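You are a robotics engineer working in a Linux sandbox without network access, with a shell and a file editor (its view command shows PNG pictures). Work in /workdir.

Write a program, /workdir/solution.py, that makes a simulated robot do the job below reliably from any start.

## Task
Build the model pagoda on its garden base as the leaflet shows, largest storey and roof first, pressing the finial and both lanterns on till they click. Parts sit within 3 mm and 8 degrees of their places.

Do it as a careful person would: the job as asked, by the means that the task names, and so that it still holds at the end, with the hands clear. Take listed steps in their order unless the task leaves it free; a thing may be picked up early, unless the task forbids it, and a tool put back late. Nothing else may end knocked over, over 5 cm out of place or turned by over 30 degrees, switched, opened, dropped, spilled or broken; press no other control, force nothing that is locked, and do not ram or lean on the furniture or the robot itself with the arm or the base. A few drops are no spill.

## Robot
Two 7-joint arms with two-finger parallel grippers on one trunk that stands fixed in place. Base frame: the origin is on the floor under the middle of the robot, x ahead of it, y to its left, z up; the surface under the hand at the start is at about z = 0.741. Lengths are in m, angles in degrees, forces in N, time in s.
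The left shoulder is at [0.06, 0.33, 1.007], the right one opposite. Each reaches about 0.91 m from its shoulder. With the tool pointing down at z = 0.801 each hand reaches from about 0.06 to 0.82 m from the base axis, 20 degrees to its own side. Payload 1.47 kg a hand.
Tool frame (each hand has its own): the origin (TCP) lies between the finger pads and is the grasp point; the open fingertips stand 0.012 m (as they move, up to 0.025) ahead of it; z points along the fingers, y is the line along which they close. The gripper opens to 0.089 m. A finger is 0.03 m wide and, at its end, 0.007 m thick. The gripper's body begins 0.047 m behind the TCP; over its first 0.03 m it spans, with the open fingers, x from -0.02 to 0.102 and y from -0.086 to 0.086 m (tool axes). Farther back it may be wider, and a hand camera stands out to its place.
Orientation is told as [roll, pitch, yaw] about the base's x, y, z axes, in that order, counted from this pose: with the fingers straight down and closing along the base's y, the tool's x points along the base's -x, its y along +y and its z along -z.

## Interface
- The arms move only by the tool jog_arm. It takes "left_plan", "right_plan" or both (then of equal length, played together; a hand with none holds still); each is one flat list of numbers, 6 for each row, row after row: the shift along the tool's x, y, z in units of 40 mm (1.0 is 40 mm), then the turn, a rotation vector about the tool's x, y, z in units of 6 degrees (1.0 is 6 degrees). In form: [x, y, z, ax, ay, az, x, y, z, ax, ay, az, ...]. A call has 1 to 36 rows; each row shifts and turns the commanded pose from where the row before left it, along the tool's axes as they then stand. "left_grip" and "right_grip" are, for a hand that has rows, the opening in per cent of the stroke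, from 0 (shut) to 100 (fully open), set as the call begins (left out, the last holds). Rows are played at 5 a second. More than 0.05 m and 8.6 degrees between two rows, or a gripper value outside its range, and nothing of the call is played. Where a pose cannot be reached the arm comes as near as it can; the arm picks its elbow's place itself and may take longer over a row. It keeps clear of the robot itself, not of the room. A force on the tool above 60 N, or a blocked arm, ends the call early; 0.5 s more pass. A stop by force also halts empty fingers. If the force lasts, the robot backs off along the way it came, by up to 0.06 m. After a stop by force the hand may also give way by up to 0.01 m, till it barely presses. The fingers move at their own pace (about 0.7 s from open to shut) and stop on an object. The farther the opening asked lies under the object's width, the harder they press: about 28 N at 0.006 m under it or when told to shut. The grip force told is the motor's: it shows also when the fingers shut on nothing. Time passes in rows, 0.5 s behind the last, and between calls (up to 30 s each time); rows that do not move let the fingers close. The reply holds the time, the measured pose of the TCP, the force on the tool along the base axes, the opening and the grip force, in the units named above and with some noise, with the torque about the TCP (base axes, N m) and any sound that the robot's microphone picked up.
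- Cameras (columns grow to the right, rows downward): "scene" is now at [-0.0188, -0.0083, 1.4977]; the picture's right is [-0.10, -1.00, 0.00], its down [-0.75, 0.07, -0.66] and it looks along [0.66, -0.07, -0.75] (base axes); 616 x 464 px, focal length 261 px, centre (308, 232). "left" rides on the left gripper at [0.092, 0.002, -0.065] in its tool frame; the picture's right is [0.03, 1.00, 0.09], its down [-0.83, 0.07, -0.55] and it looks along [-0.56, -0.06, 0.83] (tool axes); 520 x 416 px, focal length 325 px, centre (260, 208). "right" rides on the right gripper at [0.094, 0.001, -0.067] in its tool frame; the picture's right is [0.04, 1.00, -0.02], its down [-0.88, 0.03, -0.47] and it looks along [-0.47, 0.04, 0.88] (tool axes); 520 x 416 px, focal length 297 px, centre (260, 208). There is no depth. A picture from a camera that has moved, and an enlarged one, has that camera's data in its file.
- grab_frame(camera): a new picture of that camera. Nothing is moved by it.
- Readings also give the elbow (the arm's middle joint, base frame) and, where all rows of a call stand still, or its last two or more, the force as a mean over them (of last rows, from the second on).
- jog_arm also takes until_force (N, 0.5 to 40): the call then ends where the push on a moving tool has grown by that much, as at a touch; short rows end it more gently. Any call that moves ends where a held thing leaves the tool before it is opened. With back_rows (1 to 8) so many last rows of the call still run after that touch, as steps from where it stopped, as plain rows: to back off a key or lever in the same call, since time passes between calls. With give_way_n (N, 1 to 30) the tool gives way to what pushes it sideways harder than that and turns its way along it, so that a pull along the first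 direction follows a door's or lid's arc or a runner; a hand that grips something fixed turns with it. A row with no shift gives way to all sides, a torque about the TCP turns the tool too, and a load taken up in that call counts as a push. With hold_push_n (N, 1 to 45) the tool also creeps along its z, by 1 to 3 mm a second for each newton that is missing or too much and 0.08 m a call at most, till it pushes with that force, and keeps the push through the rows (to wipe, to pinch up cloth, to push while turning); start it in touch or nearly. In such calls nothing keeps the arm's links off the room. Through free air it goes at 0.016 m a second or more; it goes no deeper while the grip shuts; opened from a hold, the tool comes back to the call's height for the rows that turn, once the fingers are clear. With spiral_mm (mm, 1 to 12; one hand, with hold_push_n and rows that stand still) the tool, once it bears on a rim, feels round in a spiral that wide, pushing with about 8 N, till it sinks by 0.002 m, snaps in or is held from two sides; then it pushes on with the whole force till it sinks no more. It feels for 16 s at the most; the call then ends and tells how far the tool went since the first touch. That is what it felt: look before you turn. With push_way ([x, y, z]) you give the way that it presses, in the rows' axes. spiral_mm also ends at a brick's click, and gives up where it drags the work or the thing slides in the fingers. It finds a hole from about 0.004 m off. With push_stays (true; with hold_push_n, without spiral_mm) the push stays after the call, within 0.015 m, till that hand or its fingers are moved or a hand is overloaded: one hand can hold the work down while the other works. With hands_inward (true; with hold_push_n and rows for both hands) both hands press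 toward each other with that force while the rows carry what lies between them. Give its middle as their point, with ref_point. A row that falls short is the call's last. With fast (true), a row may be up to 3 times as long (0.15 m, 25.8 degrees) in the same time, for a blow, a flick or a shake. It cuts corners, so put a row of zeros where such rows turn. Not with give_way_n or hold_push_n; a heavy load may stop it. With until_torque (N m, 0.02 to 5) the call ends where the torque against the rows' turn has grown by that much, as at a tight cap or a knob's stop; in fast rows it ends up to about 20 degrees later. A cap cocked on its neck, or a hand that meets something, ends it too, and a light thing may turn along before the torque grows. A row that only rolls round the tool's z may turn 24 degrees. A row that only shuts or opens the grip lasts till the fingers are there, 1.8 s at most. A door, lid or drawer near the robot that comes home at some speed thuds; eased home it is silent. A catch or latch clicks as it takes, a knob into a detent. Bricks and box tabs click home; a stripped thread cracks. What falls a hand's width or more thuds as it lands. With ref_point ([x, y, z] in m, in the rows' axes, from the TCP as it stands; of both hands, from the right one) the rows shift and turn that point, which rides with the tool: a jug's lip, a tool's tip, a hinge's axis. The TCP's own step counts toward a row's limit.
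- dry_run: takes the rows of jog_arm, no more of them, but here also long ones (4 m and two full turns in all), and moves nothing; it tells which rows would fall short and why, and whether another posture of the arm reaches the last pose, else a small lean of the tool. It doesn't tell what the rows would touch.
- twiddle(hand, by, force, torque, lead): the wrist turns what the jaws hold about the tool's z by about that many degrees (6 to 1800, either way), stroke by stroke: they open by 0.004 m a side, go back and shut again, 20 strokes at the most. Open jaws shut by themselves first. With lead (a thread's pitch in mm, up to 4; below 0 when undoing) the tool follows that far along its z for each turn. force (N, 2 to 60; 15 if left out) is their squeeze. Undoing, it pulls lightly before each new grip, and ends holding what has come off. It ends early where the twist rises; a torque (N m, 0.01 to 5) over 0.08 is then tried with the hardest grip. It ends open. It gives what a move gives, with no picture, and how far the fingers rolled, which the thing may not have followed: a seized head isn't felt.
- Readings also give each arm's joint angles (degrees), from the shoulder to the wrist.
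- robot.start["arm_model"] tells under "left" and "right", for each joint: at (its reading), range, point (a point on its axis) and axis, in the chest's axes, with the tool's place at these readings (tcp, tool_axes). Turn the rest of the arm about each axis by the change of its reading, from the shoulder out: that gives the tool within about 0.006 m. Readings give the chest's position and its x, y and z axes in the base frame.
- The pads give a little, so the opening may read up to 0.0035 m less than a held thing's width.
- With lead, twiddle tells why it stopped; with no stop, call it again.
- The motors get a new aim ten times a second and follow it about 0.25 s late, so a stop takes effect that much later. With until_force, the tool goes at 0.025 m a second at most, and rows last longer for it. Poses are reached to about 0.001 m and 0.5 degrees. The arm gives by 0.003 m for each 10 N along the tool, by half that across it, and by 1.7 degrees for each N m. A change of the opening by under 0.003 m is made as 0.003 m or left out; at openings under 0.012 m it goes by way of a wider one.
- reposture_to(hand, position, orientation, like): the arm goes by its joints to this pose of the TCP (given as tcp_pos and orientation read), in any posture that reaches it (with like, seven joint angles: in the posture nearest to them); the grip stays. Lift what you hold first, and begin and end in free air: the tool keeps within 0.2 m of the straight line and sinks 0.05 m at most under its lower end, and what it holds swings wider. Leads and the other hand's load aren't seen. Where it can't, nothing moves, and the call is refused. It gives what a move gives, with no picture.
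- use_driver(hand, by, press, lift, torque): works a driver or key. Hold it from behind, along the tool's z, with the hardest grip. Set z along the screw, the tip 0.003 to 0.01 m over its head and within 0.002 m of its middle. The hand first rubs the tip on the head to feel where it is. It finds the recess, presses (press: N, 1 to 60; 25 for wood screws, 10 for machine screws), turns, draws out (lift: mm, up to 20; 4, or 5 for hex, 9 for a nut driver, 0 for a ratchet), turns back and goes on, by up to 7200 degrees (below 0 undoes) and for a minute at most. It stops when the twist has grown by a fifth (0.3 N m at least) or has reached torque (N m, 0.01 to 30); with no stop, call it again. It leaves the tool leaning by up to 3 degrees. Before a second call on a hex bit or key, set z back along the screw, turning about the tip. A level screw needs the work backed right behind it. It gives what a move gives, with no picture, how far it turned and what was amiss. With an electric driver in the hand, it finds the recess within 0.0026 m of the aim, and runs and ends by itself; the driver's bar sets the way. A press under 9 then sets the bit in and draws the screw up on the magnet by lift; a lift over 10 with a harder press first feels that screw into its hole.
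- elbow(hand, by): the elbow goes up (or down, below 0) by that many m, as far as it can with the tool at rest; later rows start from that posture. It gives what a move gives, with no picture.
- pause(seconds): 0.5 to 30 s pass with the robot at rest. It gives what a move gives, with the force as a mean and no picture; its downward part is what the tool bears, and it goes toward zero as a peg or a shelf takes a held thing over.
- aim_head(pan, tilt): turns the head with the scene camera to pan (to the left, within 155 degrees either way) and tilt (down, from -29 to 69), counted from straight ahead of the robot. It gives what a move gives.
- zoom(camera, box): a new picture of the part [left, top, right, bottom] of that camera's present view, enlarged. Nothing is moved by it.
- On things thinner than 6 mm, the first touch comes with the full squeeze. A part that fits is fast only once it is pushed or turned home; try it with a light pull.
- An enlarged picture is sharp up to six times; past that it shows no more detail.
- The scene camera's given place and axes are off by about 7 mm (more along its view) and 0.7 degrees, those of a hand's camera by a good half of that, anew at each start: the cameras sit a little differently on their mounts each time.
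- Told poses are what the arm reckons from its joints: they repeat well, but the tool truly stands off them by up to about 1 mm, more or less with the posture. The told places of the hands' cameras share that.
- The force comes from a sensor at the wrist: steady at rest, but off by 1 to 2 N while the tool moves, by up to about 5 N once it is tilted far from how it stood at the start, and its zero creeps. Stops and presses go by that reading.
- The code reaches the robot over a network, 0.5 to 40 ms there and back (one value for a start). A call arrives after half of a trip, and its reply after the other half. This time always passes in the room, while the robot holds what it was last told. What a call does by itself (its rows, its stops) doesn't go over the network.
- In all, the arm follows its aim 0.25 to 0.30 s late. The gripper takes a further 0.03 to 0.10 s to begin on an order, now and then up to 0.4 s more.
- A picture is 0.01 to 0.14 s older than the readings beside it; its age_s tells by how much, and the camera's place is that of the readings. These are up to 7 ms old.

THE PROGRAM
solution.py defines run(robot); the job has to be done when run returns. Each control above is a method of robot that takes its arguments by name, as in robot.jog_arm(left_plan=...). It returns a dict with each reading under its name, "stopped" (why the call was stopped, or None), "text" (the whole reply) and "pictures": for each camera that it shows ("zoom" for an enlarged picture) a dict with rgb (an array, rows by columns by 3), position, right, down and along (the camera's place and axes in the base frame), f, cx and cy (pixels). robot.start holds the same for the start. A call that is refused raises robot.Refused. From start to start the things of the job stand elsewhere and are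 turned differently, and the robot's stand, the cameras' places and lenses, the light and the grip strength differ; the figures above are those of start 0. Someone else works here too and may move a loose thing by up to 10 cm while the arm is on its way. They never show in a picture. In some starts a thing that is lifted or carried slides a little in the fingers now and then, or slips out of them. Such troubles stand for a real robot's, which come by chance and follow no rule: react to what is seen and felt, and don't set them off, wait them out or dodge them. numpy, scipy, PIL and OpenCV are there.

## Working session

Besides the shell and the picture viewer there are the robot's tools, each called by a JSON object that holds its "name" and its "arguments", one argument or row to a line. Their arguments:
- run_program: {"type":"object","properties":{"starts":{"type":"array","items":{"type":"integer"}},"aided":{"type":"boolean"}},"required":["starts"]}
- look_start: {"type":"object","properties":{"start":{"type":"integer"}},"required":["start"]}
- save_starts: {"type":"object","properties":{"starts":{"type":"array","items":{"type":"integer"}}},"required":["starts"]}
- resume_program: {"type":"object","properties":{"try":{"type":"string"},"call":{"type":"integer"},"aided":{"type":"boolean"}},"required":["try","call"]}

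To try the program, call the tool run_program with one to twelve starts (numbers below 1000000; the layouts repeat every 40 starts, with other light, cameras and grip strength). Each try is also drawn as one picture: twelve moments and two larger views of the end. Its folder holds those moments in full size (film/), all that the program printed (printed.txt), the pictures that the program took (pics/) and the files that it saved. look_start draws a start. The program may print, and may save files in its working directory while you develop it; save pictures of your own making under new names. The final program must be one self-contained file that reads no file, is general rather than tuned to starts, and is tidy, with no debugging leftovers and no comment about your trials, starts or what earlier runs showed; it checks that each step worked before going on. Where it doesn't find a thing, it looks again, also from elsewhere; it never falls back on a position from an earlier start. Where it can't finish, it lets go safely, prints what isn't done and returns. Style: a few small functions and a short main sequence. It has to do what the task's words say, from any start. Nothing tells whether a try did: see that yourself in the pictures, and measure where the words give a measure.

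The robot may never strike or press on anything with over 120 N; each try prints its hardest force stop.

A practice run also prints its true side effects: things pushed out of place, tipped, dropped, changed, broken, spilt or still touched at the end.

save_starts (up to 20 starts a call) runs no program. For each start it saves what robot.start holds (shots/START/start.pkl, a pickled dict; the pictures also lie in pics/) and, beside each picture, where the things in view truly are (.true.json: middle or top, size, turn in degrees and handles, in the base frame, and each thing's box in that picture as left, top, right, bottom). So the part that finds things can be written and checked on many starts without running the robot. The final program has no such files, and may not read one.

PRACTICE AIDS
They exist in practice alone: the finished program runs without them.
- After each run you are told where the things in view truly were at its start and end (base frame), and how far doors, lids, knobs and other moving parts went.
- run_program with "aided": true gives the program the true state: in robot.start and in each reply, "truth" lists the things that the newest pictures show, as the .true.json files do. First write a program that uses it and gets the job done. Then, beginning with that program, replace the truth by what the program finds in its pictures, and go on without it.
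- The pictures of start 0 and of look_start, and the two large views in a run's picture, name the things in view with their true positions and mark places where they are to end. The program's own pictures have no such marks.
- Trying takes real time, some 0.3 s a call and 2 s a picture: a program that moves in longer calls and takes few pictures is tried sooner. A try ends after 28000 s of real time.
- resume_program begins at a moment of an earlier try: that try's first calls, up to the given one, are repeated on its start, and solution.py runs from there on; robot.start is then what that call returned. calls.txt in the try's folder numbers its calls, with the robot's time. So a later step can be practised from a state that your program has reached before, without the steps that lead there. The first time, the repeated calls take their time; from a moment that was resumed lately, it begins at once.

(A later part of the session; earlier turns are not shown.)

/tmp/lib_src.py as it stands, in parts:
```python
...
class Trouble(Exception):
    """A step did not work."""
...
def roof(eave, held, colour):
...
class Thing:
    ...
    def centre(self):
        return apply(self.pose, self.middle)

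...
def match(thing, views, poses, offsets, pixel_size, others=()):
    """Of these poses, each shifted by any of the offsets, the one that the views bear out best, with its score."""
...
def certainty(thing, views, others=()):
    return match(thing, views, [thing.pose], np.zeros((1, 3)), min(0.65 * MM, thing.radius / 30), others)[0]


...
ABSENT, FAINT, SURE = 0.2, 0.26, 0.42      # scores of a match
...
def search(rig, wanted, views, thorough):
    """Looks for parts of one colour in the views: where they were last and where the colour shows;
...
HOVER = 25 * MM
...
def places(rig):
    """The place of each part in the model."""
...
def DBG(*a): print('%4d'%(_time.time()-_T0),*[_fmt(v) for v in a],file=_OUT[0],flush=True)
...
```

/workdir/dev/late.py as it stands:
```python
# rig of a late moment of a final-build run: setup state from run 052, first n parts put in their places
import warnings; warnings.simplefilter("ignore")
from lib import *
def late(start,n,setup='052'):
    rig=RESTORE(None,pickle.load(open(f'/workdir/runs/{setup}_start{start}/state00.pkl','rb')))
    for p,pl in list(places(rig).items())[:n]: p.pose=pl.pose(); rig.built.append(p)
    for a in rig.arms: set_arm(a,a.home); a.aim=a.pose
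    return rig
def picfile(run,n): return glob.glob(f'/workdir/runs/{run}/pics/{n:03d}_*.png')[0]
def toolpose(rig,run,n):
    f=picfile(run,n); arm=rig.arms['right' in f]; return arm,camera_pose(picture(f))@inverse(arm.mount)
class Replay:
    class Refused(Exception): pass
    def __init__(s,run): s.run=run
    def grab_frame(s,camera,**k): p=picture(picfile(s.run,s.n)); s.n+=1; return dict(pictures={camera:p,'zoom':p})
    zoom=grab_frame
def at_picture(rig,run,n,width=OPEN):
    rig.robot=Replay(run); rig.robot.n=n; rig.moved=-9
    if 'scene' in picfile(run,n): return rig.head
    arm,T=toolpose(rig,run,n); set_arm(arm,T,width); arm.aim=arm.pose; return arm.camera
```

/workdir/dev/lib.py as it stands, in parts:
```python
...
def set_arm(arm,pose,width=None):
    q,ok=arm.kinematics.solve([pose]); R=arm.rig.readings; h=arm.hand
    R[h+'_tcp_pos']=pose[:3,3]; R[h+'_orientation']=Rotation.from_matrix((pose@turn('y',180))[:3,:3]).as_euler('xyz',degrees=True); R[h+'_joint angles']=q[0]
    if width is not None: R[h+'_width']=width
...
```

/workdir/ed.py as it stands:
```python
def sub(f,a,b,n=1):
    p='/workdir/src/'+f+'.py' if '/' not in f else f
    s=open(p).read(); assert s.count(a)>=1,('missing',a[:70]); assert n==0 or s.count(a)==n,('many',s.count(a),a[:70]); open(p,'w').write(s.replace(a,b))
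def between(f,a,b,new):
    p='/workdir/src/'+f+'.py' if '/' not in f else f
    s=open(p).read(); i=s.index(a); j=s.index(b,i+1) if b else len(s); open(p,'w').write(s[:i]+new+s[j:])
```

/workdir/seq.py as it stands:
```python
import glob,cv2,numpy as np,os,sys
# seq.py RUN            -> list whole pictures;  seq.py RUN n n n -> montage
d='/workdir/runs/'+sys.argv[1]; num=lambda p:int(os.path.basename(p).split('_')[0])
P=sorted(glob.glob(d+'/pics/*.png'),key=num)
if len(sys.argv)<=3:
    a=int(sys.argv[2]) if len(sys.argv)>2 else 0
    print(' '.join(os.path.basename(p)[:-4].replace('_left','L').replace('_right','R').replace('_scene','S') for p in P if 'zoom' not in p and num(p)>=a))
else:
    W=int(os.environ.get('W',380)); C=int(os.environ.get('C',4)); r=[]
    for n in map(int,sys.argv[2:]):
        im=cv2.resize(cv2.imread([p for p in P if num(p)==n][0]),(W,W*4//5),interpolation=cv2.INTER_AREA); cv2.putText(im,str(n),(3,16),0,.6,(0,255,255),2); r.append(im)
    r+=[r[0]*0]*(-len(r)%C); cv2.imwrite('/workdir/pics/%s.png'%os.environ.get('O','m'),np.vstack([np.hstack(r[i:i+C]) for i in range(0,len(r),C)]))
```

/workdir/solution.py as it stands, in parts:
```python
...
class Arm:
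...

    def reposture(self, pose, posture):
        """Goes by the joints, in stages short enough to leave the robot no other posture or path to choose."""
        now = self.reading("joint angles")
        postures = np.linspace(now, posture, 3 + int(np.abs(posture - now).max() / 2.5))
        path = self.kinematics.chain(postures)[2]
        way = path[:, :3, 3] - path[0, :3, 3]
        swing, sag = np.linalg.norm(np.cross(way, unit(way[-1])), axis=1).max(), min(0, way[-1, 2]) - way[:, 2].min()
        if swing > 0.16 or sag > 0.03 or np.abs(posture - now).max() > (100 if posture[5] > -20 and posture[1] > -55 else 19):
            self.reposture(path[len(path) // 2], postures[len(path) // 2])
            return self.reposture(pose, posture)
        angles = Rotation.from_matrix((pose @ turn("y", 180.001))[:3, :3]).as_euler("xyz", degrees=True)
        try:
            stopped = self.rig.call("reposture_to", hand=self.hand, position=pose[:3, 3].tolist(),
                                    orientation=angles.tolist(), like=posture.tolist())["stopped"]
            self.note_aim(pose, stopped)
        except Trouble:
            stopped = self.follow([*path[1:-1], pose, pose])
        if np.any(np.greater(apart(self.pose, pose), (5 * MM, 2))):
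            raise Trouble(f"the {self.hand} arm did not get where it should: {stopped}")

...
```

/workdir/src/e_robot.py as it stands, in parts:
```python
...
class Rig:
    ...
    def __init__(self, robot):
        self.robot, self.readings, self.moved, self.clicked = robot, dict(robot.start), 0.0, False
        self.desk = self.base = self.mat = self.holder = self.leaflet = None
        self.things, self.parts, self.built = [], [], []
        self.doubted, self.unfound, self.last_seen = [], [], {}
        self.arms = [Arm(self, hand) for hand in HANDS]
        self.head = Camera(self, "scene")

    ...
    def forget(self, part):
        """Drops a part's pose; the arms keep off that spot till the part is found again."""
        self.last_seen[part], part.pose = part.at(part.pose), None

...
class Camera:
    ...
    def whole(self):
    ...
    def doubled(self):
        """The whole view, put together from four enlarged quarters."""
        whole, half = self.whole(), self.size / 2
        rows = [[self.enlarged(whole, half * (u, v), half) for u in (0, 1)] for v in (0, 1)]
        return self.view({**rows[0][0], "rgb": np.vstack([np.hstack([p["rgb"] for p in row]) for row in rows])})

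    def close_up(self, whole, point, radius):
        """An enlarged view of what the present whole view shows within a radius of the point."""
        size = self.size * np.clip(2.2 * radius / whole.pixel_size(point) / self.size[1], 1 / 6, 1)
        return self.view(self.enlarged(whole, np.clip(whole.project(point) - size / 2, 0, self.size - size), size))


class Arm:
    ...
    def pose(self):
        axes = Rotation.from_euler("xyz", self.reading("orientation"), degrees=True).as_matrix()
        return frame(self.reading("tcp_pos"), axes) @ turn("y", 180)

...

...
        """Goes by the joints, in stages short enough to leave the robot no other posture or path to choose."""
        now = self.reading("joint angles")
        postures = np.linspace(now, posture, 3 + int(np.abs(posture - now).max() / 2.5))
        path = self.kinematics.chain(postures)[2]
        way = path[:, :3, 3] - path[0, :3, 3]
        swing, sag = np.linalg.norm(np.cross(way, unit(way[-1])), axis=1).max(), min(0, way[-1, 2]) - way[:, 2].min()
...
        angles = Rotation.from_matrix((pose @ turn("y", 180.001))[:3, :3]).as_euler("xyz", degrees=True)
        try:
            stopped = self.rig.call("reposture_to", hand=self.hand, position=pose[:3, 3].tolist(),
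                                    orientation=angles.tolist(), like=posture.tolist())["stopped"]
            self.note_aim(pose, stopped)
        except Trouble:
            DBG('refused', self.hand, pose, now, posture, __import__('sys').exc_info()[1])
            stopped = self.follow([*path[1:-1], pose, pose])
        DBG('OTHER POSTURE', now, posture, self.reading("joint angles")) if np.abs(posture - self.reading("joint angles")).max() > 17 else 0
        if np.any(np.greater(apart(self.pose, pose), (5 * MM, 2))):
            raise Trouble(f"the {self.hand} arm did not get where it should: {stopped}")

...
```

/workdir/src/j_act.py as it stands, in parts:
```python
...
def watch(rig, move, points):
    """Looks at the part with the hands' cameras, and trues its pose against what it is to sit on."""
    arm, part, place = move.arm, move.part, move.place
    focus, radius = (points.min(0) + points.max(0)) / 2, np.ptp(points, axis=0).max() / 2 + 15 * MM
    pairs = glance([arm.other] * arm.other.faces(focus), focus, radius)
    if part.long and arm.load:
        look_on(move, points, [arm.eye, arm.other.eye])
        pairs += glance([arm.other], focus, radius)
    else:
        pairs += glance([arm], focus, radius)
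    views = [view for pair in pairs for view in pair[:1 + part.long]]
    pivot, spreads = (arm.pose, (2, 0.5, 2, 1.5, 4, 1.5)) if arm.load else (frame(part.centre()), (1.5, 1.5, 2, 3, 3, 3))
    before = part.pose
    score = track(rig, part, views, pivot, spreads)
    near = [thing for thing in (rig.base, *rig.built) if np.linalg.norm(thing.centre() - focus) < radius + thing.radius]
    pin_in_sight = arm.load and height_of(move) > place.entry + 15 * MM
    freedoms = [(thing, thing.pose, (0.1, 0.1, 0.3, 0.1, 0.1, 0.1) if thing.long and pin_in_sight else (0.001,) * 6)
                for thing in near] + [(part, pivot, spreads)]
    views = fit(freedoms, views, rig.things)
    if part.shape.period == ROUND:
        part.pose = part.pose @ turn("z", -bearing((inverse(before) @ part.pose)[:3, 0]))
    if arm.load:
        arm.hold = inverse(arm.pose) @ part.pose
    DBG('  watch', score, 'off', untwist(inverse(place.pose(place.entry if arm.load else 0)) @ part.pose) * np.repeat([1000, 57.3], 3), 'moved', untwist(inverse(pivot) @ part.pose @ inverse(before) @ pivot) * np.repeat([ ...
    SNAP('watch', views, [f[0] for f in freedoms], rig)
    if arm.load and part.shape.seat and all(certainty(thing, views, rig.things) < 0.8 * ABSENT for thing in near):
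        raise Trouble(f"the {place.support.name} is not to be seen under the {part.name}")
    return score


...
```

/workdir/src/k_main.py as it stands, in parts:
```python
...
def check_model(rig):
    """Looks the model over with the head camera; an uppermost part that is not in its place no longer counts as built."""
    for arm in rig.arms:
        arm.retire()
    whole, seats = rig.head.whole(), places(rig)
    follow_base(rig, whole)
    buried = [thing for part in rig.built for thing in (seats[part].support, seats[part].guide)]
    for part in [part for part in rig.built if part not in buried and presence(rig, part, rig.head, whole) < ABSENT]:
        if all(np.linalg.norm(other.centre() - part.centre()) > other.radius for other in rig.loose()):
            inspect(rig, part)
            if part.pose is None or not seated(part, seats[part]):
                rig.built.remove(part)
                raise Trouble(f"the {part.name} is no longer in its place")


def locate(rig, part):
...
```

```bash
cd /workdir && cat src/f_setup.py src/c_vision.py; cat dev/lib.py | head -60; tail -30 runs/051_start153/calls.txt | cut -c1-220
```

```text
# ---------------------------------------------------------------- finding the work and truing the cameras

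DESK_HEIGHT = 0.748
MAT_MIDDLE = -40.5


def plan_view(view, pose, x, y, step):
    """The view's colours on a grid in the x-y plane of a pose, with the grid's points."""
    grid = np.stack(np.meshgrid(np.arange(*x, step), np.arange(*y, step), [0.0], indexing="ij"), -1)[:, :, 0]
    points = apply(pose, grid)
    pixels = view.project(points)
    return sample(cv2.blur(view.rgb, (3, 3)), pixels) * view.inside(pixels)[..., None], points


def mat_guess(view):
    """The greenest oblong of the mat's size at desk height, and the share of it that is green."""
    best = (0.0, None)
    for yaw in range(-20, 21):
        level = shift(0.55, 0, DESK_HEIGHT) @ turn("z", yaw)
        rgb, points = plan_view(view, level, (-0.4, 0.45), (-0.8, 0.8), 5 * MM)
        share = cv2.blur(cv2.blur(np.float32(greenish(rgb)), (163, 45)), (9, 5))
        if share.max() > best[0]:
            best = (share.max(), frame(points.reshape(-1, 3)[share.argmax()], level[:3, :3]))
    return best


def balance(camera, view, base):
    """Notes how the plinth's grey compares with the mat's green in this camera, unless a shadow lies on either."""
    spots = [(x, y, 24.8) for x in (-20, -15, -10, 10, 15, 20) for y in range(-20, 21, 5)]
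    grey = np.median(sample(view.rgb, view.project(apply(base.pose, np.array(spots) * base.mm))), 0)
    if 1.15 < grey[1] / camera.green[1] < 1.8:
        camera.grey_by_green = (camera.grey_by_green + 2 * grey / camera.green) / 3


def spot_base(base, view, reach, yaws):
    """Where one view shows the garden base near its present pose, and how surely; a coarse search, then a fine one."""
    fine = []
    for depth, size, reach, yaws in ((0.12, 1.5 * MM, reach, yaws), (0.06, 0.7 * MM, 6 * MM, (-0.7, 0, 0.7))):
        sight = base.centre() - view.pose[:3, 3]
        rough = [match(base, [view], [frame(sight * farther) @ about(base, turn("z", yaw)) for yaw in yaws],
                       ball(reach, size), size) for farther in np.linspace(-depth, depth, 13)]
        for found in (base.at(pose) for _, pose in sorted(rough, key=first)[-3:]):
            fit([(found, found.pose, (10, 10, 10, 0.5, 0.5, 3))], [view])
            fine.append((certainty(found, [view]), found.pose))
        base = base.at(max(fine, key=first)[1])
    return max(fine, key=first)


def find_base(rig):
    """The garden base as the head camera sees it."""
    base = Thing("garden base", garden_base())
    for pan in (0, 25, -25):
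        rig.call("aim_head", pan=pan, tilt=49)
        whole = rig.head.whole()
        share, mat = mat_guess(whole)
        if share > 0.3:
            base.pose = mat @ shift(-MAT_MIDDLE * MM)
            view = rig.head.close_up(whole, base.centre(), 0.17)
            score, pose = spot_base(base, view, 0.06, range(-6, 7, 2))
            if score > 0.25:
                balance(rig.head, view, base.at(pose))
                base.pose = frame(view.on_level(view.project(pose[:3, 3]), DESK_HEIGHT)) @ turn("z", bearing(pose[:3, 0]))
                return base, (rig.head, view, pose)
    raise Trouble("the garden base is not to be seen")


def views_of_base(arm, base):
    """Close-ups of the base from six unlike attitudes, far and near, each with the pose at which it shows the base."""
    centre, looks, used = base.centre(), [], [arm.pose]
    tools = [attitude(arm.outward(centre) + heading, tilt) @ turn("z", roll)
             for heading in (0, -40, 40) for tilt in (0, 20, 40, 60) for roll in (0, -40, 40, -80, 80)]
    near, far = (arm.within_reach([arm.looking_at(centre, tool, distance) for distance in distances for tool in tools])
                 for distances in ((0.21, 0.25, 0.29), (0.48, 0.44, 0.4)))
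    while near and far and len(looks) < 6 and len(used) < 10:
        poses = far if len(used) in (1, 6) else near
        used.append(max(poses, key=lambda pose: round(min(apart(pose, old)[1] for old in used))))
        arm.travel(used[-1])
        view = arm.camera.close_up(arm.camera.whole(), centre, 0.09)
        score, pose = spot_base(base, view, 0.04, (-2, 0, 2))
        DBG('base', arm.hand, used[-1], arm.reading("joint angles"), score, pose)
        if score > 0.25:
            base = base.at(pose)
            balance(arm.camera, view, base)
            looks.append((arm.camera, view, pose))
    if len(looks) < 4:
        raise Trouble(f"the {arm.hand} camera does not see the garden base well")
    return looks


def calibrate(base, looks):
    """Finds how the cameras truly sit, together with the base's pose and the kit's scale."""
    cameras = list(dict.fromkeys(camera for camera, _, _ in looks))
    eyes, start = [view.pose for _, view, _ in looks], level(looks[-1][2])
    spreads = np.r_[0.05, [0.03] * 3, 0.001, 0.001, 0.05, ([0.004, 0.004, 0.012] + [0.01] * 3) * len(cameras),
                    ([0.0005] * 3 + [0.001] * 3) * len(looks)]

    def arrange(x):
        base.pose = start @ twist(x[1:7])
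        for k, camera in enumerate(cameras):
            camera.correction = twist(x[7 + 6 * k:])
        for (camera, view, _), eye, offset in zip(looks, eyes, x[-6 * len(looks):].reshape(-1, 6)):
            view.pose = eye @ camera.correction @ twist(offset)
            view.pose[:3, 3] = base.pose[:3, 3] + (view.pose[:3, 3] - base.pose[:3, 3]) / (1 + x[0])

    x, sightings = np.zeros(len(spreads)), []
    for _, view, pose in looks:
        base.pose = pose
        sightings.append(Sighting(view, base, (), 0.7 * MM))
    for tolerance in (100, 10, 1):
        x = adjust(arrange, x, spreads, sightings, tolerance)
    for reach in (2.0, 1.5, 1.0, 0.7, 0.5):
        sightings = [Sighting(view, base, (), reach * MM) for _, view, _ in looks]
        x = adjust(arrange, x, spreads, sightings)
    DBG('calib', 1 + x[0], base.pose, x[7:25] * 1000, np.abs(x[25:].reshape(-1, 6)).max(0) * 1000, [s.clear.mean() for s in sightings], [np.median(np.abs(s.misses())) for s in sightings])
    if min(sighting.clear.mean() for sighting in sightings) < 0.3:
        raise Trouble("the cameras do not agree on the garden base")
    return 1 + x[0]


def furnish(rig, pose, scale):
    """Notes the garden base, what stands round it, and its parts, whose places are not known yet."""
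    rig.desk = Thing("desk", surroundings(), 1.0, pose)
    rig.base = Thing("garden base", garden_base(), scale, pose)
    rig.mat = Thing("mat", cutting_mat(), scale, pose @ shift(MAT_MIDDLE * scale * MM))
    rig.holder = Thing("holder", holder(), scale, pose @ shift(36.3 * scale * MM, -388.3 * scale * MM))
    rig.parts = [Thing(name, shape, scale) for name, shape in kit().items()]
    rig.leaflet = Thing("leaflet", leaflet(), 1.0, pose @ shift(0.103, -0.23, -0.003))
    rig.things = [rig.desk, rig.mat, rig.holder, rig.base, *rig.parts, rig.leaflet]


def find_leaflet(rig):
    """Notes just where the leaflet stands; in the view's hues alone its print does not show."""
    view, sheet = rig.head.whole(), rig.leaflet
    view.rgb = np.uint8(view.rgb / (view.rgb.max(2, keepdims=True) + 1.0) * min(view.white.max(), 255))
    sheet.pose = match(sheet, [view], [sheet.pose], ball(0.1, 2 * MM) * (0.16, 1, 1), 2 * MM, rig.things)[1]
    fit([(sheet, sheet.pose, (3, 3, 0.01, 0.01, 0.01, 0.5))], [view], rig.things)
    DBG('leaflet', inverse(rig.base.pose) @ sheet.pose)


def get_ready(rig):
    """Raises both hands, finds the garden base and trues the cameras on it."""
    for camera in (rig.head, *(arm.camera for arm in rig.arms)):
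        camera.correction = np.eye(4)
    for arm in rig.arms:
        arm.slide(shift(z=max(0, arm.home[2, 3] - arm.pose[2, 3])) @ arm.pose, 30 * MM)
    for arm in rig.arms:
        arm.reposture(arm.home, arm.home_posture)
    base, *looks = find_base(rig)
    furnish(rig, base.pose, 1.0)
    for arm in rig.arms:
        looks += views_of_base(arm, base)
        arm.retire()
    scale = calibrate(base, looks)
    furnish(rig, base.pose, scale)
    find_leaflet(rig)
# ---------------------------------------------------------------- pictures and edge fitting

class View:
    """A picture with its camera's pose, and the faces of whatever may hide things in it."""

    def __init__(self, rgb, pose, f, centre, white, covers):
        self.rgb, self.pose, self.f, self.centre, self.white, self.covers = rgb, pose, f, centre, white, covers
        self.size = np.array(rgb.shape[1::-1])

    def tones(self):
        return cv2.GaussianBlur(np.sqrt(self.rgb.astype(np.float32) + 12) * 20, (0, 0), 0.8)

    def project(self, points):
        p = apply(inverse(self.pose), points)
        return self.centre + self.f * p[..., :2] / np.maximum(p[..., 2:], 1e-3)

    def rays(self, pixels):
        d = (np.asarray(pixels, float) - self.centre) / self.f
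        return np.concatenate([d, np.ones_like(d[..., :1])], -1) @ self.pose[:3, :3].T

    def on_level(self, pixels, height):
        d = self.rays(pixels)
        return self.pose[:3, 3] + d * (height - self.pose[2, 3]) / np.minimum(d[..., 2:], -1e-3)

    def inside(self, pixels, margin=3):
        return ((pixels >= margin) & (pixels <= self.size - 1 - margin)).all(-1)

    def pixel_size(self, point):
        return np.maximum(apply(inverse(self.pose), point)[..., 2], 0.02) / self.f

    def crop(self, point, pixel_size, half):
        """The part of the view round a point, with pixels of the given size there."""
        factor, middle = self.pixel_size(point) / pixel_size, self.project(point)
        side = int(round((2 * half + 1) / factor))
        factor = (2 * half + 1) / side
        rgb = cv2.resize(cv2.getRectSubPix(self.rgb, (side, side), tuple(middle)), (2 * half + 1,) * 2,
                         interpolation=cv2.INTER_AREA if factor < 1 else cv2.INTER_CUBIC)
        return View(rgb, self.pose, self.f * factor, half + (self.centre - middle) * factor, self.white, self.covers)


def sample(image, pixels):
    flat = np.asarray(pixels, np.float32).reshape(len(pixels), -1, 2)
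    values = cv2.remap(image, flat, None, cv2.INTER_LINEAR, borderMode=cv2.BORDER_REPLICATE)
    return values.reshape(np.shape(pixels)[:-1] + image.shape[2:])


def first_hit(quads, rays):
    """Depth and index of the nearest quadrilateral that each ray meets from its front (camera frame, z = 1)."""
    depth, index = np.full(len(rays), np.inf), np.full(len(rays), -1)
    normals = np.cross(quads[:, 2] - quads[:, 0], quads[:, 3] - quads[:, 1])
    offsets = (normals * quads.mean(1)).sum(1)
    flat = quads[..., :2] / np.maximum(quads[..., 2:], 1e-3)
    near = np.flatnonzero((offsets < 0) & (quads[..., 2].max(1) > 0.01)
                          & (flat.max(1) >= rays[:, :2].min(0, initial=9)).all(1)
                          & (flat.min(1) <= rays[:, :2].max(0, initial=-9)).all(1))
    if len(near):
        walls = np.cross(quads[near], np.roll(quads[near], -1, 1))
        within = np.logical_and.reduce([rays @ walls[:, k].T <= 1e-15 for k in range(4)])
        ray, face = np.nonzero(within)
        face = near[face]
        hits = offsets[face] / np.minimum((normals[face] * rays[ray]).sum(1), -1e-15)
        order = np.argsort(-hits)
        depth[ray[order]], index[ray[order]] = hits[order], face[order]
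    return depth, index


def seen_from(view, points, quads, slack):
    """Which of the points (base frame) no quadrilateral hides."""
    to_camera = inverse(view.pose)
    p = apply(to_camera, points)
    return first_hit(apply(to_camera, quads), p / np.maximum(p[:, 2:], 1e-3))[0] > p[:, 2] - slack


def outline(view, thing, covers=(), count=400):
    """Points on the edges that the view shows of a thing, and the edges' directions, in the thing's frame."""
    mesh, points = thing.mesh, thing.points()
    eye = apply(inverse(thing.pose), view.pose[:3, 3])
    a, b = ((mesh.normals * (eye - mesh.points[mesh.faces[:, 0]])).sum(1) > 0)[mesh.sides.T]
    edges = mesh.edges[(a != b) | ((mesh.sharp | mesh.border) & a)]
    ends = view.project(points)[edges]
    run = np.r_[0, np.cumsum(np.minimum(np.linalg.norm(ends[:, 1] - ends[:, 0], axis=1), 2000) + 1e-9)]
    spacing = max(2.0, run[-1] / count / 10)
    stops = np.arange(0.7, run[-1], spacing)
    k = np.searchsorted(run, stops) - 1
    begin, end = mesh.points[edges[k].T]
    spots = begin + (end - begin) * ((stops - run[k]) / (run[k + 1] - run[k]))[:, None]
    placed = apply(thing.pose, spots)
    pixels = view.project(placed)
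    keep = view.inside(pixels)
    strides = np.linalg.norm(pixels - np.roll(pixels, 1, 0), axis=1).clip(0, spacing) * keep
    keep &= np.diff(np.cumsum(strides) // max(1.9, strides.sum() / count), prepend=0) > 0
    for quads, slack in ((points[mesh.faces], 0.4 * MM), (covers, 1.0 * MM)):
        if len(quads):
            keep[keep] = seen_from(view, placed[keep], quads, slack)
    return spots[keep], unit(end - begin)[keep]


def across(view, pose, points, tangents):
    """Pixels of edge points, and the directions across the edges in the picture."""
    pixels = view.project(apply(pose, points))
    along = unit(view.project(apply(pose, points + tangents * 1e-4)) - pixels)
    return pixels, along[:, ::-1] * (1, -1)


def edge_offsets(view, pixels, normals, reach):
    """How far along each normal an edge lies that agrees with the others (pixels), and how clear it is (0 to 1)."""
    steps = np.arange(-int(reach) - 3, int(reach) + 4)
    sideways = normals[:, ::-1] * (1, -1)
    grid = (pixels[:, None, None] + steps[:, None, None] * normals[:, None, None]
            + np.array([-3, -1.5, 0, 1.5, 3])[:, None] * sideways[:, None, None])
    tones = sample(view.tones, grid)
    slope = np.linalg.norm((tones[:, 2:] - tones[:, :-2]).mean(2), axis=2) / 2
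    skew = np.linalg.norm(tones[:, 1:-1, 3] - tones[:, 1:-1, 1], axis=2) / 3
    before, here, after = slope[:, :-2], slope[:, 1:-1], slope[:, 2:]
    clear = here ** 2 / (here ** 2 + 9 + 6 * skew[:, 1:-1] ** 2) * ((here >= before) & (here > after))
    places = steps[2:-2] + np.clip(0.5 * (after - before) / np.maximum(2 * here - before - after, 1e-6), -1, 1)
    rows, shifts = np.arange(len(pixels)), ball(reach, max(1, reach / 10))[:, :2]
    votes = cv2.GaussianBlur(clear, (5, 1), 1)[rows, np.round(shifts @ normals.T).astype(int) - steps[2]].sum(1)
    common = normals @ shifts[(votes * np.exp(-0.15 * (shifts ** 2).sum(1) / reach ** 2)).argmax()]
    best = (clear * here ** 0.4 / (1 + ((places - common[:, None]) / (1 + 0.3 * reach)) ** 2) ** 2).argmax(1)
    return places[rows, best], clear[rows, best]


class Sighting:
    """The picture's edges that lie nearest to a thing's outline."""

    def __init__(self, view, thing, others, reach):
        self.view, self.thing = view, thing
        self.points, tangents = outline(view, thing, covers_of(view, thing, others))
        pixels, self.normals = across(view, thing.pose, self.points, tangents)
        self.sizes = view.pixel_size(apply(thing.pose, self.points))
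        self.reach, offsets, self.clear = 2.0, np.zeros(0), np.zeros(0)
        if len(pixels):
            self.reach = max(2.0, reach / np.median(self.sizes))
            offsets, self.clear = edge_offsets(view, pixels, self.normals, self.reach)
        self.found = pixels + self.normals * offsets[:, None]
        self.weights = self.clear / (0.16 + (0.1 * MM / self.sizes) ** 2) * 30 / (30 + len(pixels))

    def misses(self):
        return ((self.view.project(apply(self.thing.pose, self.points)) - self.found) * self.normals).sum(1)


def covers_of(view, thing, others):
    """The faces, of the robot and of other things, that lie near the line of sight to a thing."""
    eye, centre = view.pose[:3, 3], thing.centre()
    near = [other.faces() for other in others if other.mesh is not thing.mesh and other.pose is not None
            and np.linalg.norm(np.cross(other.centre() - eye, unit(centre - eye))) < other.radius + thing.radius]
    return np.concatenate([view.covers] + near)


def adjust(arrange, x, spreads, sightings, tolerance=0.3):
    """One robust least-squares step; arrange(x) puts things and cameras in place, x is 0 within its spreads."""
    def misses(values):
        arrange(values)
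        return np.concatenate([sighting.misses() for sighting in sightings])

    now, step, eye = misses(x), np.zeros(len(x)), np.eye(len(x))
    slopes = np.array([(misses(x + row * spreads * 1e-3) - now) * 1e3 for row in eye])
    weights = np.concatenate([sighting.weights for sighting in sightings])
    widths = np.concatenate([np.full(len(s.points), s.reach * tolerance) for s in sightings])
    for k in range(6):
        trusted = slopes * weights / (1 + ((now + step @ slopes) / widths / (2 if k < 2 else 1)) ** 2) ** 2
        step = -np.linalg.solve(trusted @ slopes.T + eye, trusted @ now + x / spreads)
    arrange(x + step * spreads)
    return x + step * spreads


def fit(freedoms, views, others=()):
    """Moves things onto their edges in the views; each has a pivot and six spreads (mm, degrees) about it.
    The views may shift a little too, and are returned so."""
    things, views = [thing for thing, _, _ in freedoms], [copy.copy(view) for view in views if view.tones.size]
    poses, eyes = [thing.pose for thing in things], [view.pose for view in views]
    spreads = np.concatenate([np.r_[np.multiply(s[:3], MM), np.radians(s[3:])] for _, _, s in freedoms]
                             + [np.full(3 * len(views), 0.5 * MM)])

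    def arrange(x):
        for (thing, pivot, _), pose, motion in zip(freedoms, poses, x[:6 * len(things)].reshape(-1, 6)):
            thing.pose = pivot @ twist(motion) @ np.linalg.solve(pivot, pose)
        for view, eye, offset in zip(views, eyes, x[6 * len(things):].reshape(-1, 3)):
            view.pose = frame(offset) @ eye

    x = np.zeros(len(spreads))
    for reach in (3, 3, 2, 1.5, 1, 0.7, 0.5):
        x = adjust(arrange, x, spreads, [Sighting(view, thing, [*things, *others], reach * MM)
                                         for view in views for thing in things])
    return views
import sys,json,pickle,glob,time
sys.path.insert(0,'/workdir')
from mont import mont
from build import source
open('/tmp/lib_src.py','w').write(source())
exec(compile(source(),'/tmp/lib_src.py','exec'))
np.set_printoptions(precision=3,suppress=True,linewidth=170)
def picture(f):
    d=json.load(open(f.replace('.png','.json'))); d['rgb']=cv2.imread(f)[...,::-1].copy(); return d
def pview(f,corr=np.eye(4),white=150.):
    p=picture(f); return View(p['rgb'],camera_pose(p)@corr,p['f'],np.array([p['cx'],p['cy']])-.5,np.ones(3)*white,np.zeros((0,4,3)))
def draw(view,things,k=1,others=(),col=(0,255,255),count=1200,img=None):
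    img=cv2.resize(view.rgb,None,fx=k,fy=k,interpolation=cv2.INTER_CUBIC if k>=1 else cv2.INTER_AREA) if img is None else img
    for t in things:
        if t.pose is None: continue
        p,_=outline(view,t,covers_of(view,t,others),count)
        for u,v in (view.project(apply(t.pose,p))+.5)*k-.5: img[int(round(v)),int(round(u))]=col
    return img
class Fake:
    class Refused(Exception): pass
    def __init__(s,n): s.start=pickle.load(open(f'/workdir/shots/{n%40}/start.pkl','rb'))
def set_arm(arm,pose,width=None):
    q,ok=arm.kinematics.solve([pose]); R=arm.rig.readings; h=arm.hand
    R[h+'_tcp_pos']=pose[:3,3]; R[h+'_orientation']=Rotation.from_matrix((pose@turn('y',180))[:3,:3]).as_euler('xyz',degrees=True); R[h+'_joint angles']=q[0]
    if width is not None: R[h+'_width']=width
def snap(f):
    f=glob.glob('/workdir/runs/'+f+'*.pkl')[0]; D=pickle.load(open(f,'rb')); return RESTORE(None,D['state']),[UNPACK(v) for v in D['views']]
def six(T): return untwist(T)*np.repeat([1000,57.3],3)
1807 2098.7 s reposture_to
1808 2099.7 s reposture_to
1809 2100.6 s reposture_to
1810 2101.6 s reposture_to
1811 2102.6 s reposture_to
1812 2103.6 s reposture_to
1813 2104.5 s reposture_to
1814 2105.5 s reposture_to
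1815 2106.5 s reposture_to
1816 2107.5 s reposture_to
1817 2108.4 s reposture_to
1818 2109.4 s reposture_to
1819 2110.4 s reposture_to
1820 2111.4 s reposture_to
1821 2112.4 s reposture_to
1822 2113.3 s reposture_to
1823 2114.3 s reposture_to
1824 2115.3 s reposture_to
1825 2116.3 s reposture_to
1826 2117.2 s reposture_to
1827 2118.2 s reposture_to
1828 2119.2 s reposture_to
1829 2120.2 s reposture_to
1830 2121.1 s reposture_to
1831 2122.1 s reposture_to
1832 2123.1 s reposture_to
1833 2124.1 s reposture_to
1834 2125.0 s reposture_to
1835 2126.0 s reposture_to
1836 2127.0 s reposture_to
```

```bash
cd /workdir && cat > /tmp/e1.py <<'EOF'
from ed import *
# A
sub('e_robot','    def reposture(self, pose, posture):\n','    def reposture(self, pose, posture, splits=4):\n')
sub('e_robot','''        if swing > 0.16 or sag > 0.03 or np.abs(posture - now).max() > (100 if posture[5] > -20 and posture[1] > -55 else 19):
            self.reposture(path[len(path) // 2], postures[len(path) // 2])
            return self.reposture(pose, posture)
''','''        stage = 100 if posture[5] > -20 and posture[1] > -55 else 19
        if splits and (swing > 0.16 or sag > 0.03 or np.abs(posture - now).max() > stage):
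            self.reposture(path[len(path) // 2], postures[len(path) // 2], splits - 1)
            return self.reposture(pose, posture, splits - 1)
''')
EOF
PYTHONPATH=. python3 /tmp/e1.py; cat dev/m_main.py; cat build.py; cat src/c_vmatch.py; python3 seq.py 051_start156 1270 | head -80
```

```text
_call=Rig.call
def _counted(self,control,**a):
    _N[1]+=1
    q0=self.readings.get(a.get('hand','')+'_joint angles')
    r=_call(self,control,**a)
    if control=='reposture_to':
        if not _MOVES: _MOVES.append(open('moves.txt','w'))
        print(_N[1],a['hand'],repr([q0,np.round(a['like'],1).tolist(),r[a['hand']+'_joint angles'],r[a['hand']+'_contact_force']]),r['text'][:0],file=_MOVES[0],flush=True)
    s=[(k,r[k]) for k in r if 'sound' in k or 'heard' in k]
    if s or (r.get('stopped') and 'as much as' not in r['stopped']): DBG('   !!',_N[1],control,s,r.get('stopped'))
    moved=[]; T=r.get('truth') or []
    for t in (T['things'] if isinstance(T,dict) and 'things' in T else T):
        p=np.array(t['centre'],float)*1000; L=_TRUE.setdefault(t['name'],[])
        if any(a.load is not None and np.linalg.norm(a.load.centre()*1000-p)<25 for a in self.arms):
            L[:]=[q for q in L if np.linalg.norm(q-p)>20]; continue
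        k=min(range(len(L)),key=lambda k:np.linalg.norm(L[k]-p),default=None)
        if k is None or np.linalg.norm(L[k]-p)>20: L.append(p)
        elif np.abs(L[k]-p).max()>1.5: moved.append('%s %s'%(t['name'],np.round(p-L[k]))); L[k]=p
    if moved: DBG('   ~~',_N[1],control,*moved[:4],len(moved))
    return r
_TRUE={}; _MOVES=[]
Rig.call=_counted
class _Stop(Exception): pass
_mount=mount
def mount(rig,part,mishaps):
    k=rig.parts.index(part)
    if not mishaps: SAVE('state%02d'%k,STATE(rig)); DBG('=====',k,part.name,'call',_N[1],'t',rig.readings['t'])
    if k>=UPTO: raise _Stop
    return _mount(rig,part,mishaps)
def VERDICT(rig):
    T=rig.call('grab_frame',camera='scene').get('truth') or []; SAVE('endtruth',T)
    poses=[p.pose for p in rig.parts]; out={}
    for p,pl in places(rig).items():
        p.pose=replace(pl,guide=None).pose(); key=p.name.replace('left ','').replace('right ','').rstrip(' 12345')
        for t in T:
            if key in t['name'] and np.linalg.norm(t['centre']-p.centre())<0.015:
                out[rig.parts.index(p)]=np.r_[(t['centre']-p.centre())*1000,t.get('tilt',0),0 if p.shape.period==ROUND else wrap(t['yaw']-bearing(rig.base.pose[:3,0]),90)]
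    for p,q in zip(rig.parts,poses): p.pose=q
    if out:
        A=np.array(list(out.values())); d=np.median(A,0)*(1,1,1,0,1); A-=d
        DBG('VERDICT',d,'worst',np.abs(A).max(0),'unseen',[k for k in range(17) if k not in out and k not in (5,7,9,11,13)])
def run(robot):
    import traceback
    _OUT[0]=open('dbg.txt','w'); SNAPPING[0]=True; rig=None
    try:
        if RESUME and robot.start.get('t',1)>0: rig=RESTORE(robot,min(map(_pickle.loads,RESUME),key=lambda S:sum(np.abs(np.subtract(S['readings'][k],robot.start[k])).sum() for k in ('left_joint angles','right_joint angles','t') if k in robot.start)))
        else: rig=Rig(robot); twice_if_needed(get_ready,rig); twice_if_needed(survey,rig,rig.parts[0]); SAVE('state_first',STATE(rig)); clear_site(rig)
        build(rig)
    except _Stop: pass
    except Exception: DBG(traceback.format_exc()[-900:] if not isinstance(__import__('sys').exc_info()[1],Trouble) else 'ENDED %s'%__import__('sys').exc_info()[1])
    for arm in rig.arms:
        with contextlib.suppress(Trouble): arm.retire()
    try: SAVE('state_end',STATE(rig)); VERDICT(rig)
    except Exception: DBG(traceback.format_exc()[-500:])
    rig.call('aim_head',pan=150,tilt=0); DBG('done',rig.readings['t'],'calls',_N[1],'built',len(rig.built))
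import sys,glob,re
def source(final=False,extra=()):
    parts=[open(f).read().strip('\n') for f in sorted(glob.glob('/workdir/src/*.py'))]
    s='\n\n\n'.join(parts)+'\n'
    if final: return re.sub(r'^ *(DBG|SNAP|MARK)\(.*\n','',s,flags=re.M)
    return s+'\n\n'+'\n'.join(open('/workdir/dev/'+f+'.py').read() for f in ('dbg',*extra))
if __name__=='__main__':
    a=sys.argv[1:]
    s=source(a==['final'],[] if a==['final'] else a); compile(s,'solution.py','exec'); open('/workdir/solution.py','w').write(s); print(s.count('\n'),'lines')
# ---------------------------------------------------------------- recognising things

# Colours against the plinth's grey: log red/green, log blue/green, log brightness, then the spread of each.
PALETTE = {
    "orange": (0.7, -0.25, -0.38, 0.15, 0.36, 0.5), "red": (0.7, -0.1, -0.55, 0.17, 0.25, 0.5),
    "gold": (0.26, -1.0, -0.5, 0.17, 0.36, 0.65), "wood": (0.26, -0.4, -0.15, 0.1, 0.16, 0.45),
    "stone": (0, -0.01, -0.2, 0.08, 0.08, 0.55), "slate": (-0.03, 0.05, -0.75, 0.07, 0.07, 0.3),
    "gravel": (0.03, -0.07, 0.12, 0.1, 0.1, 0.4), "white": (0.07, -0.1, -0.45, 0.14, 0.1, 0.5)}
WAYS = 8


def greenish(rgb):
    return (rgb[..., 1] > 1.15 * rgb[..., 0] + 5) & (rgb[..., 1] > 0.9 * rgb[..., 2])


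def hues(view, rgb):
    red, green, blue = np.moveaxis(np.log(rgb / view.white + 0.05).astype(np.float32), -1, 0)
    return np.stack([red - green, np.maximum(blue - green, -1.1), (red + green) / 2], -1)


def likeness(view, rgb, colours):
    """How well each pixel suits each of the colours (0 to 1)."""
    palette = np.float32([PALETTE[colour] for colour in colours])
    return 1 / (1 + ((((hues(view, rgb)[..., None, :] - palette[:, :3]) / palette[:, 3:]) ** 2).sum(-1) / 5) ** 2)


def edge_strengths(image):
    """Per pixel: how clear an edge runs there in each direction (0 to 1)."""
    dx, dy = (np.atleast_3d(cv2.Sobel(image, -1, k, 1 - k, scale=1 / 8)) for k in (1, 0))
    xx, xy, yy = ((a * b).sum(2, keepdims=True) for a, b in ((dx, dx), (dx, dy), (dy, dy)))
    cos, sin = (f(np.arange(WAYS, dtype=np.float32) * np.pi / WAYS) for f in (np.cos, np.sin))
    slope = xx * cos ** 2 + 2 * xy * cos * sin + yy * sin ** 2
    return slope / (slope + 14 + 10 * (xx + yy - slope))


def evidence(view, colours, main):
    """Per pixel: edges, of the picture or of its patches of the main colour; then the likeness to each colour."""
    tints = likeness(view, view.rgb, colours)
    patches = cv2.morphologyEx(tints[..., colours.index(main)], cv2.MORPH_CLOSE, np.ones((5, 5)))
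    edges = np.maximum(edge_strengths(view.tones), edge_strengths(cv2.GaussianBlur(patches ** 2 * 45, (0, 0), 1.0)))
    return np.concatenate([edges, tints], 2)


def template(view, thing, covers, colours):
    """Where in the view's evidence to look up the thing: its edges (kinds 0 to 3, by direction), its colours (4),
    and its main colour round about it (5)."""
    pixels, normals = across(view, thing.pose, *outline(view, thing, covers, 150))
    ways = np.round(np.arctan2(normals[:, 1], normals[:, 0]) / np.pi * WAYS) % WAYS
    corners = view.project(thing.points())
    grid = np.stack(np.meshgrid(*np.linspace(corners.min(0) - 4, corners.max(0) + 4, 12).T), -1).reshape(-1, 2)
    grid = grid[view.inside(grid)]
    faces = first_hit(apply(inverse(view.pose), np.concatenate([thing.faces(), covers])),
                      np.c_[(grid - view.centre) / view.f, np.ones(len(grid))])[1]
    names = np.r_[thing.mesh.colours, ["any"] * len(covers) + [thing.shape.colour]][faces]
    spots = np.c_[grid, WAYS + np.searchsorted(colours, names), 4 + (faces < 0)]
    return np.r_[np.c_[pixels, ways, ways // 2], spots[names != "any"]]


def match(thing, views, poses, offsets, pixel_size, others=()):
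    """Of these poses, each shifted by any of the offsets, the one that the views bear out best, with its score."""
    centre, colours = apply(poses[0], thing.middle), sorted(set(thing.mesh.colours) - {"any"})
    half = int(1.5 * (thing.radius + np.linalg.norm(offsets, axis=1).max()) / pixel_size) + 8
    strides = np.array([1, 2 * half + 1]) * (WAYS + len(colours))
    sums, counts = np.zeros((len(poses), 6, len(offsets))), np.zeros((len(poses), 6, 1))
    for view in views:
        if view.inside(view.project(apply(poses[0], thing.mesh.points))).mean() > 0.15:
            crop = view.crop(centre, pixel_size, half)
            table = evidence(crop, colours, thing.shape.colour).ravel()
            covers = covers_of(crop, thing.at(poses[0]), others)
            moves, back = np.unique(np.round(crop.project(centre + offsets) - half) @ strides, return_inverse=True)
            for k, pose in enumerate(poses):
                spots = template(crop, thing.at(pose), covers, colours)
                spots = spots[view.inside((spots[:, :2] - crop.centre) * view.f / crop.f + view.centre)]
                places = (np.round(spots[:, :2]) @ strides + spots[:, 2])[:, None] + moves
                kinds = np.float32(spots[:, 3] == np.arange(6)[:, None])
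                sums[k] += (kinds @ table.take(places.astype(int), mode="clip"))[:, back]
                counts[k] += kinds.sum(1, keepdims=True)
    shares, weights = (sums + 0.6) / (counts + 4), np.sqrt(counts[:, :4] + 4)
    edges = np.exp((np.log(shares[:, :4]) * weights).sum(1) / weights.sum(1))
    scores = edges * np.sqrt(shares[:, 4] * (1 - 0.95 * shares[:, 5] ** 2))
    k, j = np.unravel_index(scores.argmax(), scores.shape)
    MARK(edges[k, j], shares[k, 4, j], shares[k, 5, j])
    return scores[k, j], frame(offsets[j]) @ poses[k]


def certainty(thing, views, others=()):
    return match(thing, views, [thing.pose], np.zeros((1, 3)), min(0.65 * MM, thing.radius / 30), others)[0]


def ball(radius, step, rise=0.0):
    """Offsets on a grid, out to the radius sideways and to the rise up and down."""
    flat, tall = (np.arange(-int(r / step), int(r / step) + 1) * step for r in (radius, rise))
    grid = np.stack(np.meshgrid(flat, flat, tall), -1).reshape(-1, 3)
    return grid[np.hypot(*grid.T[:2]) <= radius * 1.01]


def about(thing, motion):
    """The thing's pose after a turn about its centre, in the base frame's axes."""
    return frame(thing.centre()) @ motion @ frame(-thing.centre()) @ thing.pose
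1271R 1273L 1278R 1280L 1285R 1294R 1301R 1315L 1317R 1321L 1323R 1328L 1330R 1338L 1345L 1350R 1354R 1359L 1366L 1374R 1381R 1389L 1396L 1401S 1409L 1418L 1424L 1433L 1440S 1448L 1454L 1458S 1466L 1472L 1476S 1484L 1490L 1494S 1502L 1508L 1512S 1520L 1526L 1530S
```

```bash
cd /workdir && cat > /tmp/e2.py <<'EOF'
from ed import *
sub('j_act','''    if arm.load and part.shape.seat and all(certainty(thing, views, rig.things) < 0.8 * ABSENT for thing in near):
''','''    doubtful = arm.load and part.shape.seat and place.support not in rig.vouched
    if doubtful and certainty(place.support, views, rig.things) < 0.8 * ABSENT:
''')
sub('e_robot','self.doubted, self.unfound, self.last_seen = [], [], {}','self.vouched, self.doubted, self.unfound, self.last_seen = [], [], [], {}')
sub('k_main','''                raise Trouble(f"the {part.name} is no longer in its place")
''','''                raise Trouble(f"the {part.name} is no longer in its place")
    rig.vouched = rig.built[-1:]
''')
EOF
PYTHONPATH=. python3 /tmp/e2.py; cat dev/dbg.py; grep -h "  watch" runs/04[4-7]_*/dbg.txt | head -3 | cut -c1-300; cat > /tmp/w.py <<'EOF'
import glob,re,collections
D=collections.defaultdict(list)
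for f in glob.glob('/workdir/runs/04[0-9]_*/dbg.txt'):
    name=None; rows=[]
    for l in open(f):
        if l.startswith('move '): 
            name=re.match(r'move (.*?) (left|right) ',l).group(1); low=False
        if l.startswith('  lower'): low=True
        if l.startswith('  watch') and not low:
            m=re.search(r'support \[(.*?)\]',l)
            if m and m.group(1).strip(): D[name].append((float(m.group(1).replace(',',' ').split()[-1]),f.split('/')[-2]))
for k,v in D.items():
    v.sort(); print(k,len(v),[x[0] for x in v[:10]],v[len(v)//2][0],v[0][1])
EOF
python3 /tmp/w.py
```

```text
import time as _time, pickle as _pickle, os as _os
def _fmt(a):
    if isinstance(a,np.ndarray) and a.shape==(4,4):
        return '<%.1f %.1f %.1f y%.1f t%.1f>'%(*(a[:3,3]*1000),bearing(a[:3,0]),angle(a[:3,2],UP))
    if isinstance(a,(float,np.floating)): return '%.3f'%a
    if isinstance(a,(list,tuple,np.ndarray)):
        if isinstance(a,np.ndarray) and a.ndim==0: return '%.4f'%a
        return '['+' '.join(('%.2f'%v if isinstance(v,(float,np.floating)) else _fmt(v)) for v in a)+']'
    return str(a)
_T0=_time.time()
_OUT=[None]
def DBG(*a): print('%4d'%(_time.time()-_T0),*[_fmt(v) for v in a],file=_OUT[0],flush=True)
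def PACK(v): return dict(jpg=cv2.imencode('.png',v.rgb)[1],pose=v.pose,f=v.f,centre=v.centre,white=v.white,covers=v.covers)
def UNPACK(d): return View(cv2.imdecode(d['jpg'],1),d['pose'],d['f'],d['centre'],d['white'],d['covers'])
def SAVE(n,o): _pickle.dump(o,open(n+'.pkl','wb'))
LASTMARK=[None]
def MARK(*a): LASTMARK[0]=a

_N=[0,0]
def OVERLAY(view,things,others,k=1,count=500,col=(0,255,255)):
    img=cv2.resize(view.rgb,None,fx=k,fy=k,interpolation=cv2.INTER_CUBIC)
    for t in things:
        if t.pose is None: continue
        p,_=outline(view,t,covers_of(view,t,others),count)
        for u,v in (view.project(apply(t.pose,p))+.5)*k-.5: img[int(round(v)),int(round(u))]=col
    return img
def STATE(rig):
    return dict(calls=_N[1],snaps=_N[0],readings={k:v for k,v in rig.readings.items() if k not in('pictures','truth')},first={c.name:{**c.first,'rgb':np.shape(c.first['rgb'])} for c in [rig.head]+[a.camera for a in rig.arms]},
      cams=[(c.correction,c.green,c.grey_by_green) for c in [rig.head]+[a.camera for a in rig.arms]],arms=[(a.mount,a.aim) for a in rig.arms],scale=rig.base.mm/MM,poses=[t.pose for t in rig.things],built=[rig.parts.index(p) for p in rig.built])
def RESTORE(robot,S):
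    class R: start={**S['readings'],'pictures':{n:{**p,'rgb':np.zeros(p['rgb'],np.uint8)} for n,p in S['first'].items()}}
    rig=Rig(R); rig.robot=robot; _N[:]=S['snaps'],S['calls']
    for c,v in zip([rig.head]+[a.camera for a in rig.arms],S['cams']): c.correction,c.green,c.grey_by_green=v
    for a,v in zip(rig.arms,S['arms']): a.mount,a.aim=v
    furnish(rig,S['poses'][3],S['scale'])
    for t,p in zip(rig.things,S['poses']): t.pose=p
    rig.built=[rig.parts[k] for k in S['built']]
    return rig
SNAPPING=[False]
def SNAP(name,views,things,rig):
    if not SNAPPING[0]: return
    _N[0]+=1; n='s%03d_%s_%s'%(_N[0],name,things[-1].name.replace(' ',''))
    cv2.imwrite(n+'.jpg',np.hstack([OVERLAY(v,things,rig.things) for v in views])[...,::-1],[1,96])
    SAVE(n,dict(state=STATE(rig),views=[dict(PACK(v),jpg=cv2.imencode('.jpg',v.rgb,[1,97])[1]) for v in views]))
 509   watch 0.450 off [-0.60 -1.72 24.25 -0.20 0.04 0.06] moved [-0.94 0.60 0.67 -0.00 -0.15 0.06] support [0.46]  
 515   watch 0.441 off [0.34 0.24 4.70 -0.16 0.07 0.10] moved [-0.01 -0.15 0.14 0.04 -0.03 -0.04] support [0.41]  
 524   watch 0.503 off [0.55 -0.34 0.10 -0.04 -0.08 0.02] moved [0.22 -0.02 0.10 0.10 -0.16 -0.08] support [0.42]  
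```

```bash
cd /workdir && sed -i 's/    for l in open(f):/    for l in (x[5:] for x in open(f)):/' /tmp/w.py && python3 /tmp/w.py; cat > dev/u5.py <<'EOF'
from late import *
rig=late(156,11); run='051_start156'; L,R=rig.arms; roof=rig.parts[10]; st=rig.parts[11]; pl=places(rig)[st]
for ns,h in (((1315,1317),pl.entry+HOVER),((1321,1323),pl.entry+pl.gap),((1328,1330),0)):
    st.pose=pl.pose(h); views=[]
    for n in ns:
        c=at_picture(rig,run,n,.03); w=c.whole(); views.append(c.close_up(w,roof.centre(),roof.radius+.015))
    DBG([certainty(t,views,rig.things) for t in rig.parts[8:12]])
st.pose=None; rig.built=rig.built[:10]; rig.forget(roof); views=[]
for n in (1359,1366,1374,1381):
    for a in rig.arms: set_arm(a,a.home)
    views.append(at_picture(rig,run,n).doubled())
search(rig,[roof],views,True); DBG(roof.pose, roof.centre() if roof.pose is not None else 0)
EOF
cd dev && python3 u5.py
```

```text
left lantern 55 [0.21, 0.26, 0.3, 0.32, 0.32, 0.33, 0.33, 0.33, 0.33, 0.34] 0.44 046_start43
right lantern 52 [0.11, 0.11, 0.15, 0.16, 0.31, 0.32, 0.32, 0.33, 0.34, 0.35] 0.43 047_start94
stair 36 [0.3, 0.33, 0.36, 0.37, 0.37, 0.37, 0.38, 0.39, 0.4, 0.4] 0.43 046_start46
storey 1 52 [0.06, 0.06, 0.06, 0.06, 0.06, 0.06, 0.31, 0.35, 0.36, 0.37] 0.44 045_start64
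roof 1 54 [0.08, 0.08, 0.09, 0.11, 0.11, 0.12, 0.14, 0.14, 0.14, 0.15] 0.3 045_start71
storey 2 92 [0.07, 0.07, 0.09, 0.09, 0.09, 0.1, 0.1, 0.1, 0.1, 0.1] 0.45 045_start74
roof 2 50 [0.06, 0.06, 0.06, 0.07, 0.08, 0.08, 0.09, 0.09, 0.09, 0.09] 0.31 045_start74
storey 3 48 [0.37, 0.41, 0.43, 0.44, 0.45, 0.45, 0.46, 0.46, 0.46, 0.47] 0.52 046_start49
roof 3 48 [0.13, 0.14, 0.15, 0.17, 0.17, 0.18, 0.18, 0.2, 0.22, 0.22] 0.34 046_start43
storey 4 46 [0.1, 0.11, 0.37, 0.4, 0.41, 0.42, 0.42, 0.42, 0.42, 0.44] 0.48 045_start74
roof 4 45 [0.12, 0.13, 0.14, 0.16, 0.22, 0.22, 0.23, 0.28, 0.29, 0.31] 0.39 047_start138
storey 5 44 [0.4, 0.4, 0.41, 0.42, 0.43, 0.45, 0.45, 0.45, 0.45, 0.45] 0.49 046_start49
roof 5 46 [0.03, 0.04, 0.05, 0.06, 0.13, 0.15, 0.21, 0.22, 0.23, 0.23] 0.37 045_start57
pillar 26 [0.52, 0.53, 0.53, 0.53, 0.53, 0.53, 0.53, 0.54, 0.54, 0.54] 0.55 047_start138
spire block 35 [0.3, 0.31, 0.36, 0.36, 0.38, 0.38, 0.39, 0.39, 0.39, 0.4] 0.45 045_start71
ringed spire 34 [0.23, 0.26, 0.28, 0.29, 0.3, 0.31, 0.32, 0.33, 0.34, 0.35] 0.4 046_start103
finial 36 [0.21, 0.22, 0.24, 0.25, 0.29, 0.3, 0.32, 0.32, 0.32, 0.32] 0.36 046_start103
   0 [0.22 0.35 0.18 0.39]
   0 [0.10 0.17 0.11 0.24]
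   0 [0.10 0.06 0.16 0.08]
   2   seek [677.87 0.61 753.52] [roof 4 <647.5 10.0 799.0 y-162.1 t180.0>] [0.08]
   2   seek [751.78 642.00 753.47] [roof 4 <705.5 638.4 767.1 y-98.8 t179.3>] [0.06]
   4   seek [632.12 -83.25 753.52] [roof 4 <614.4 -45.9 786.6 y92.3 t179.9>] [0.14]
   4   seek [545.94 531.85 753.48] [roof 4 <576.2 499.6 773.3 y8.2 t178.6>] [0.05]
   5   seek [716.83 614.61 753.47] [roof 4 <697.7 631.5 774.4 y-5.6 t176.9>] [0.06]
   6   seek [452.17 524.16 753.49] [roof 4 <447.9 500.6 774.1 y145.5 t176.4>] [0.02]
   7   seek [466.75 152.45 753.51] [roof 4 <442.3 132.0 770.1 y-88.4 t174.9>] [0.08]
   8   seek [460.09 322.32 753.50] [roof 4 <471.3 288.2 772.0 y-87.6 t172.7>] [0.06]
  18   tumbled roof 4 0.110 <602.9 -13.8 757.4 y-87.1 t133.7>
  25   tumbled roof 4 0.147 <678.7 36.5 788.5 y-173.0 t157.0>
  31   tumbled roof 4 0.096 <415.3 131.1 797.7 y-96.1 t139.9>
  31 None 0
```

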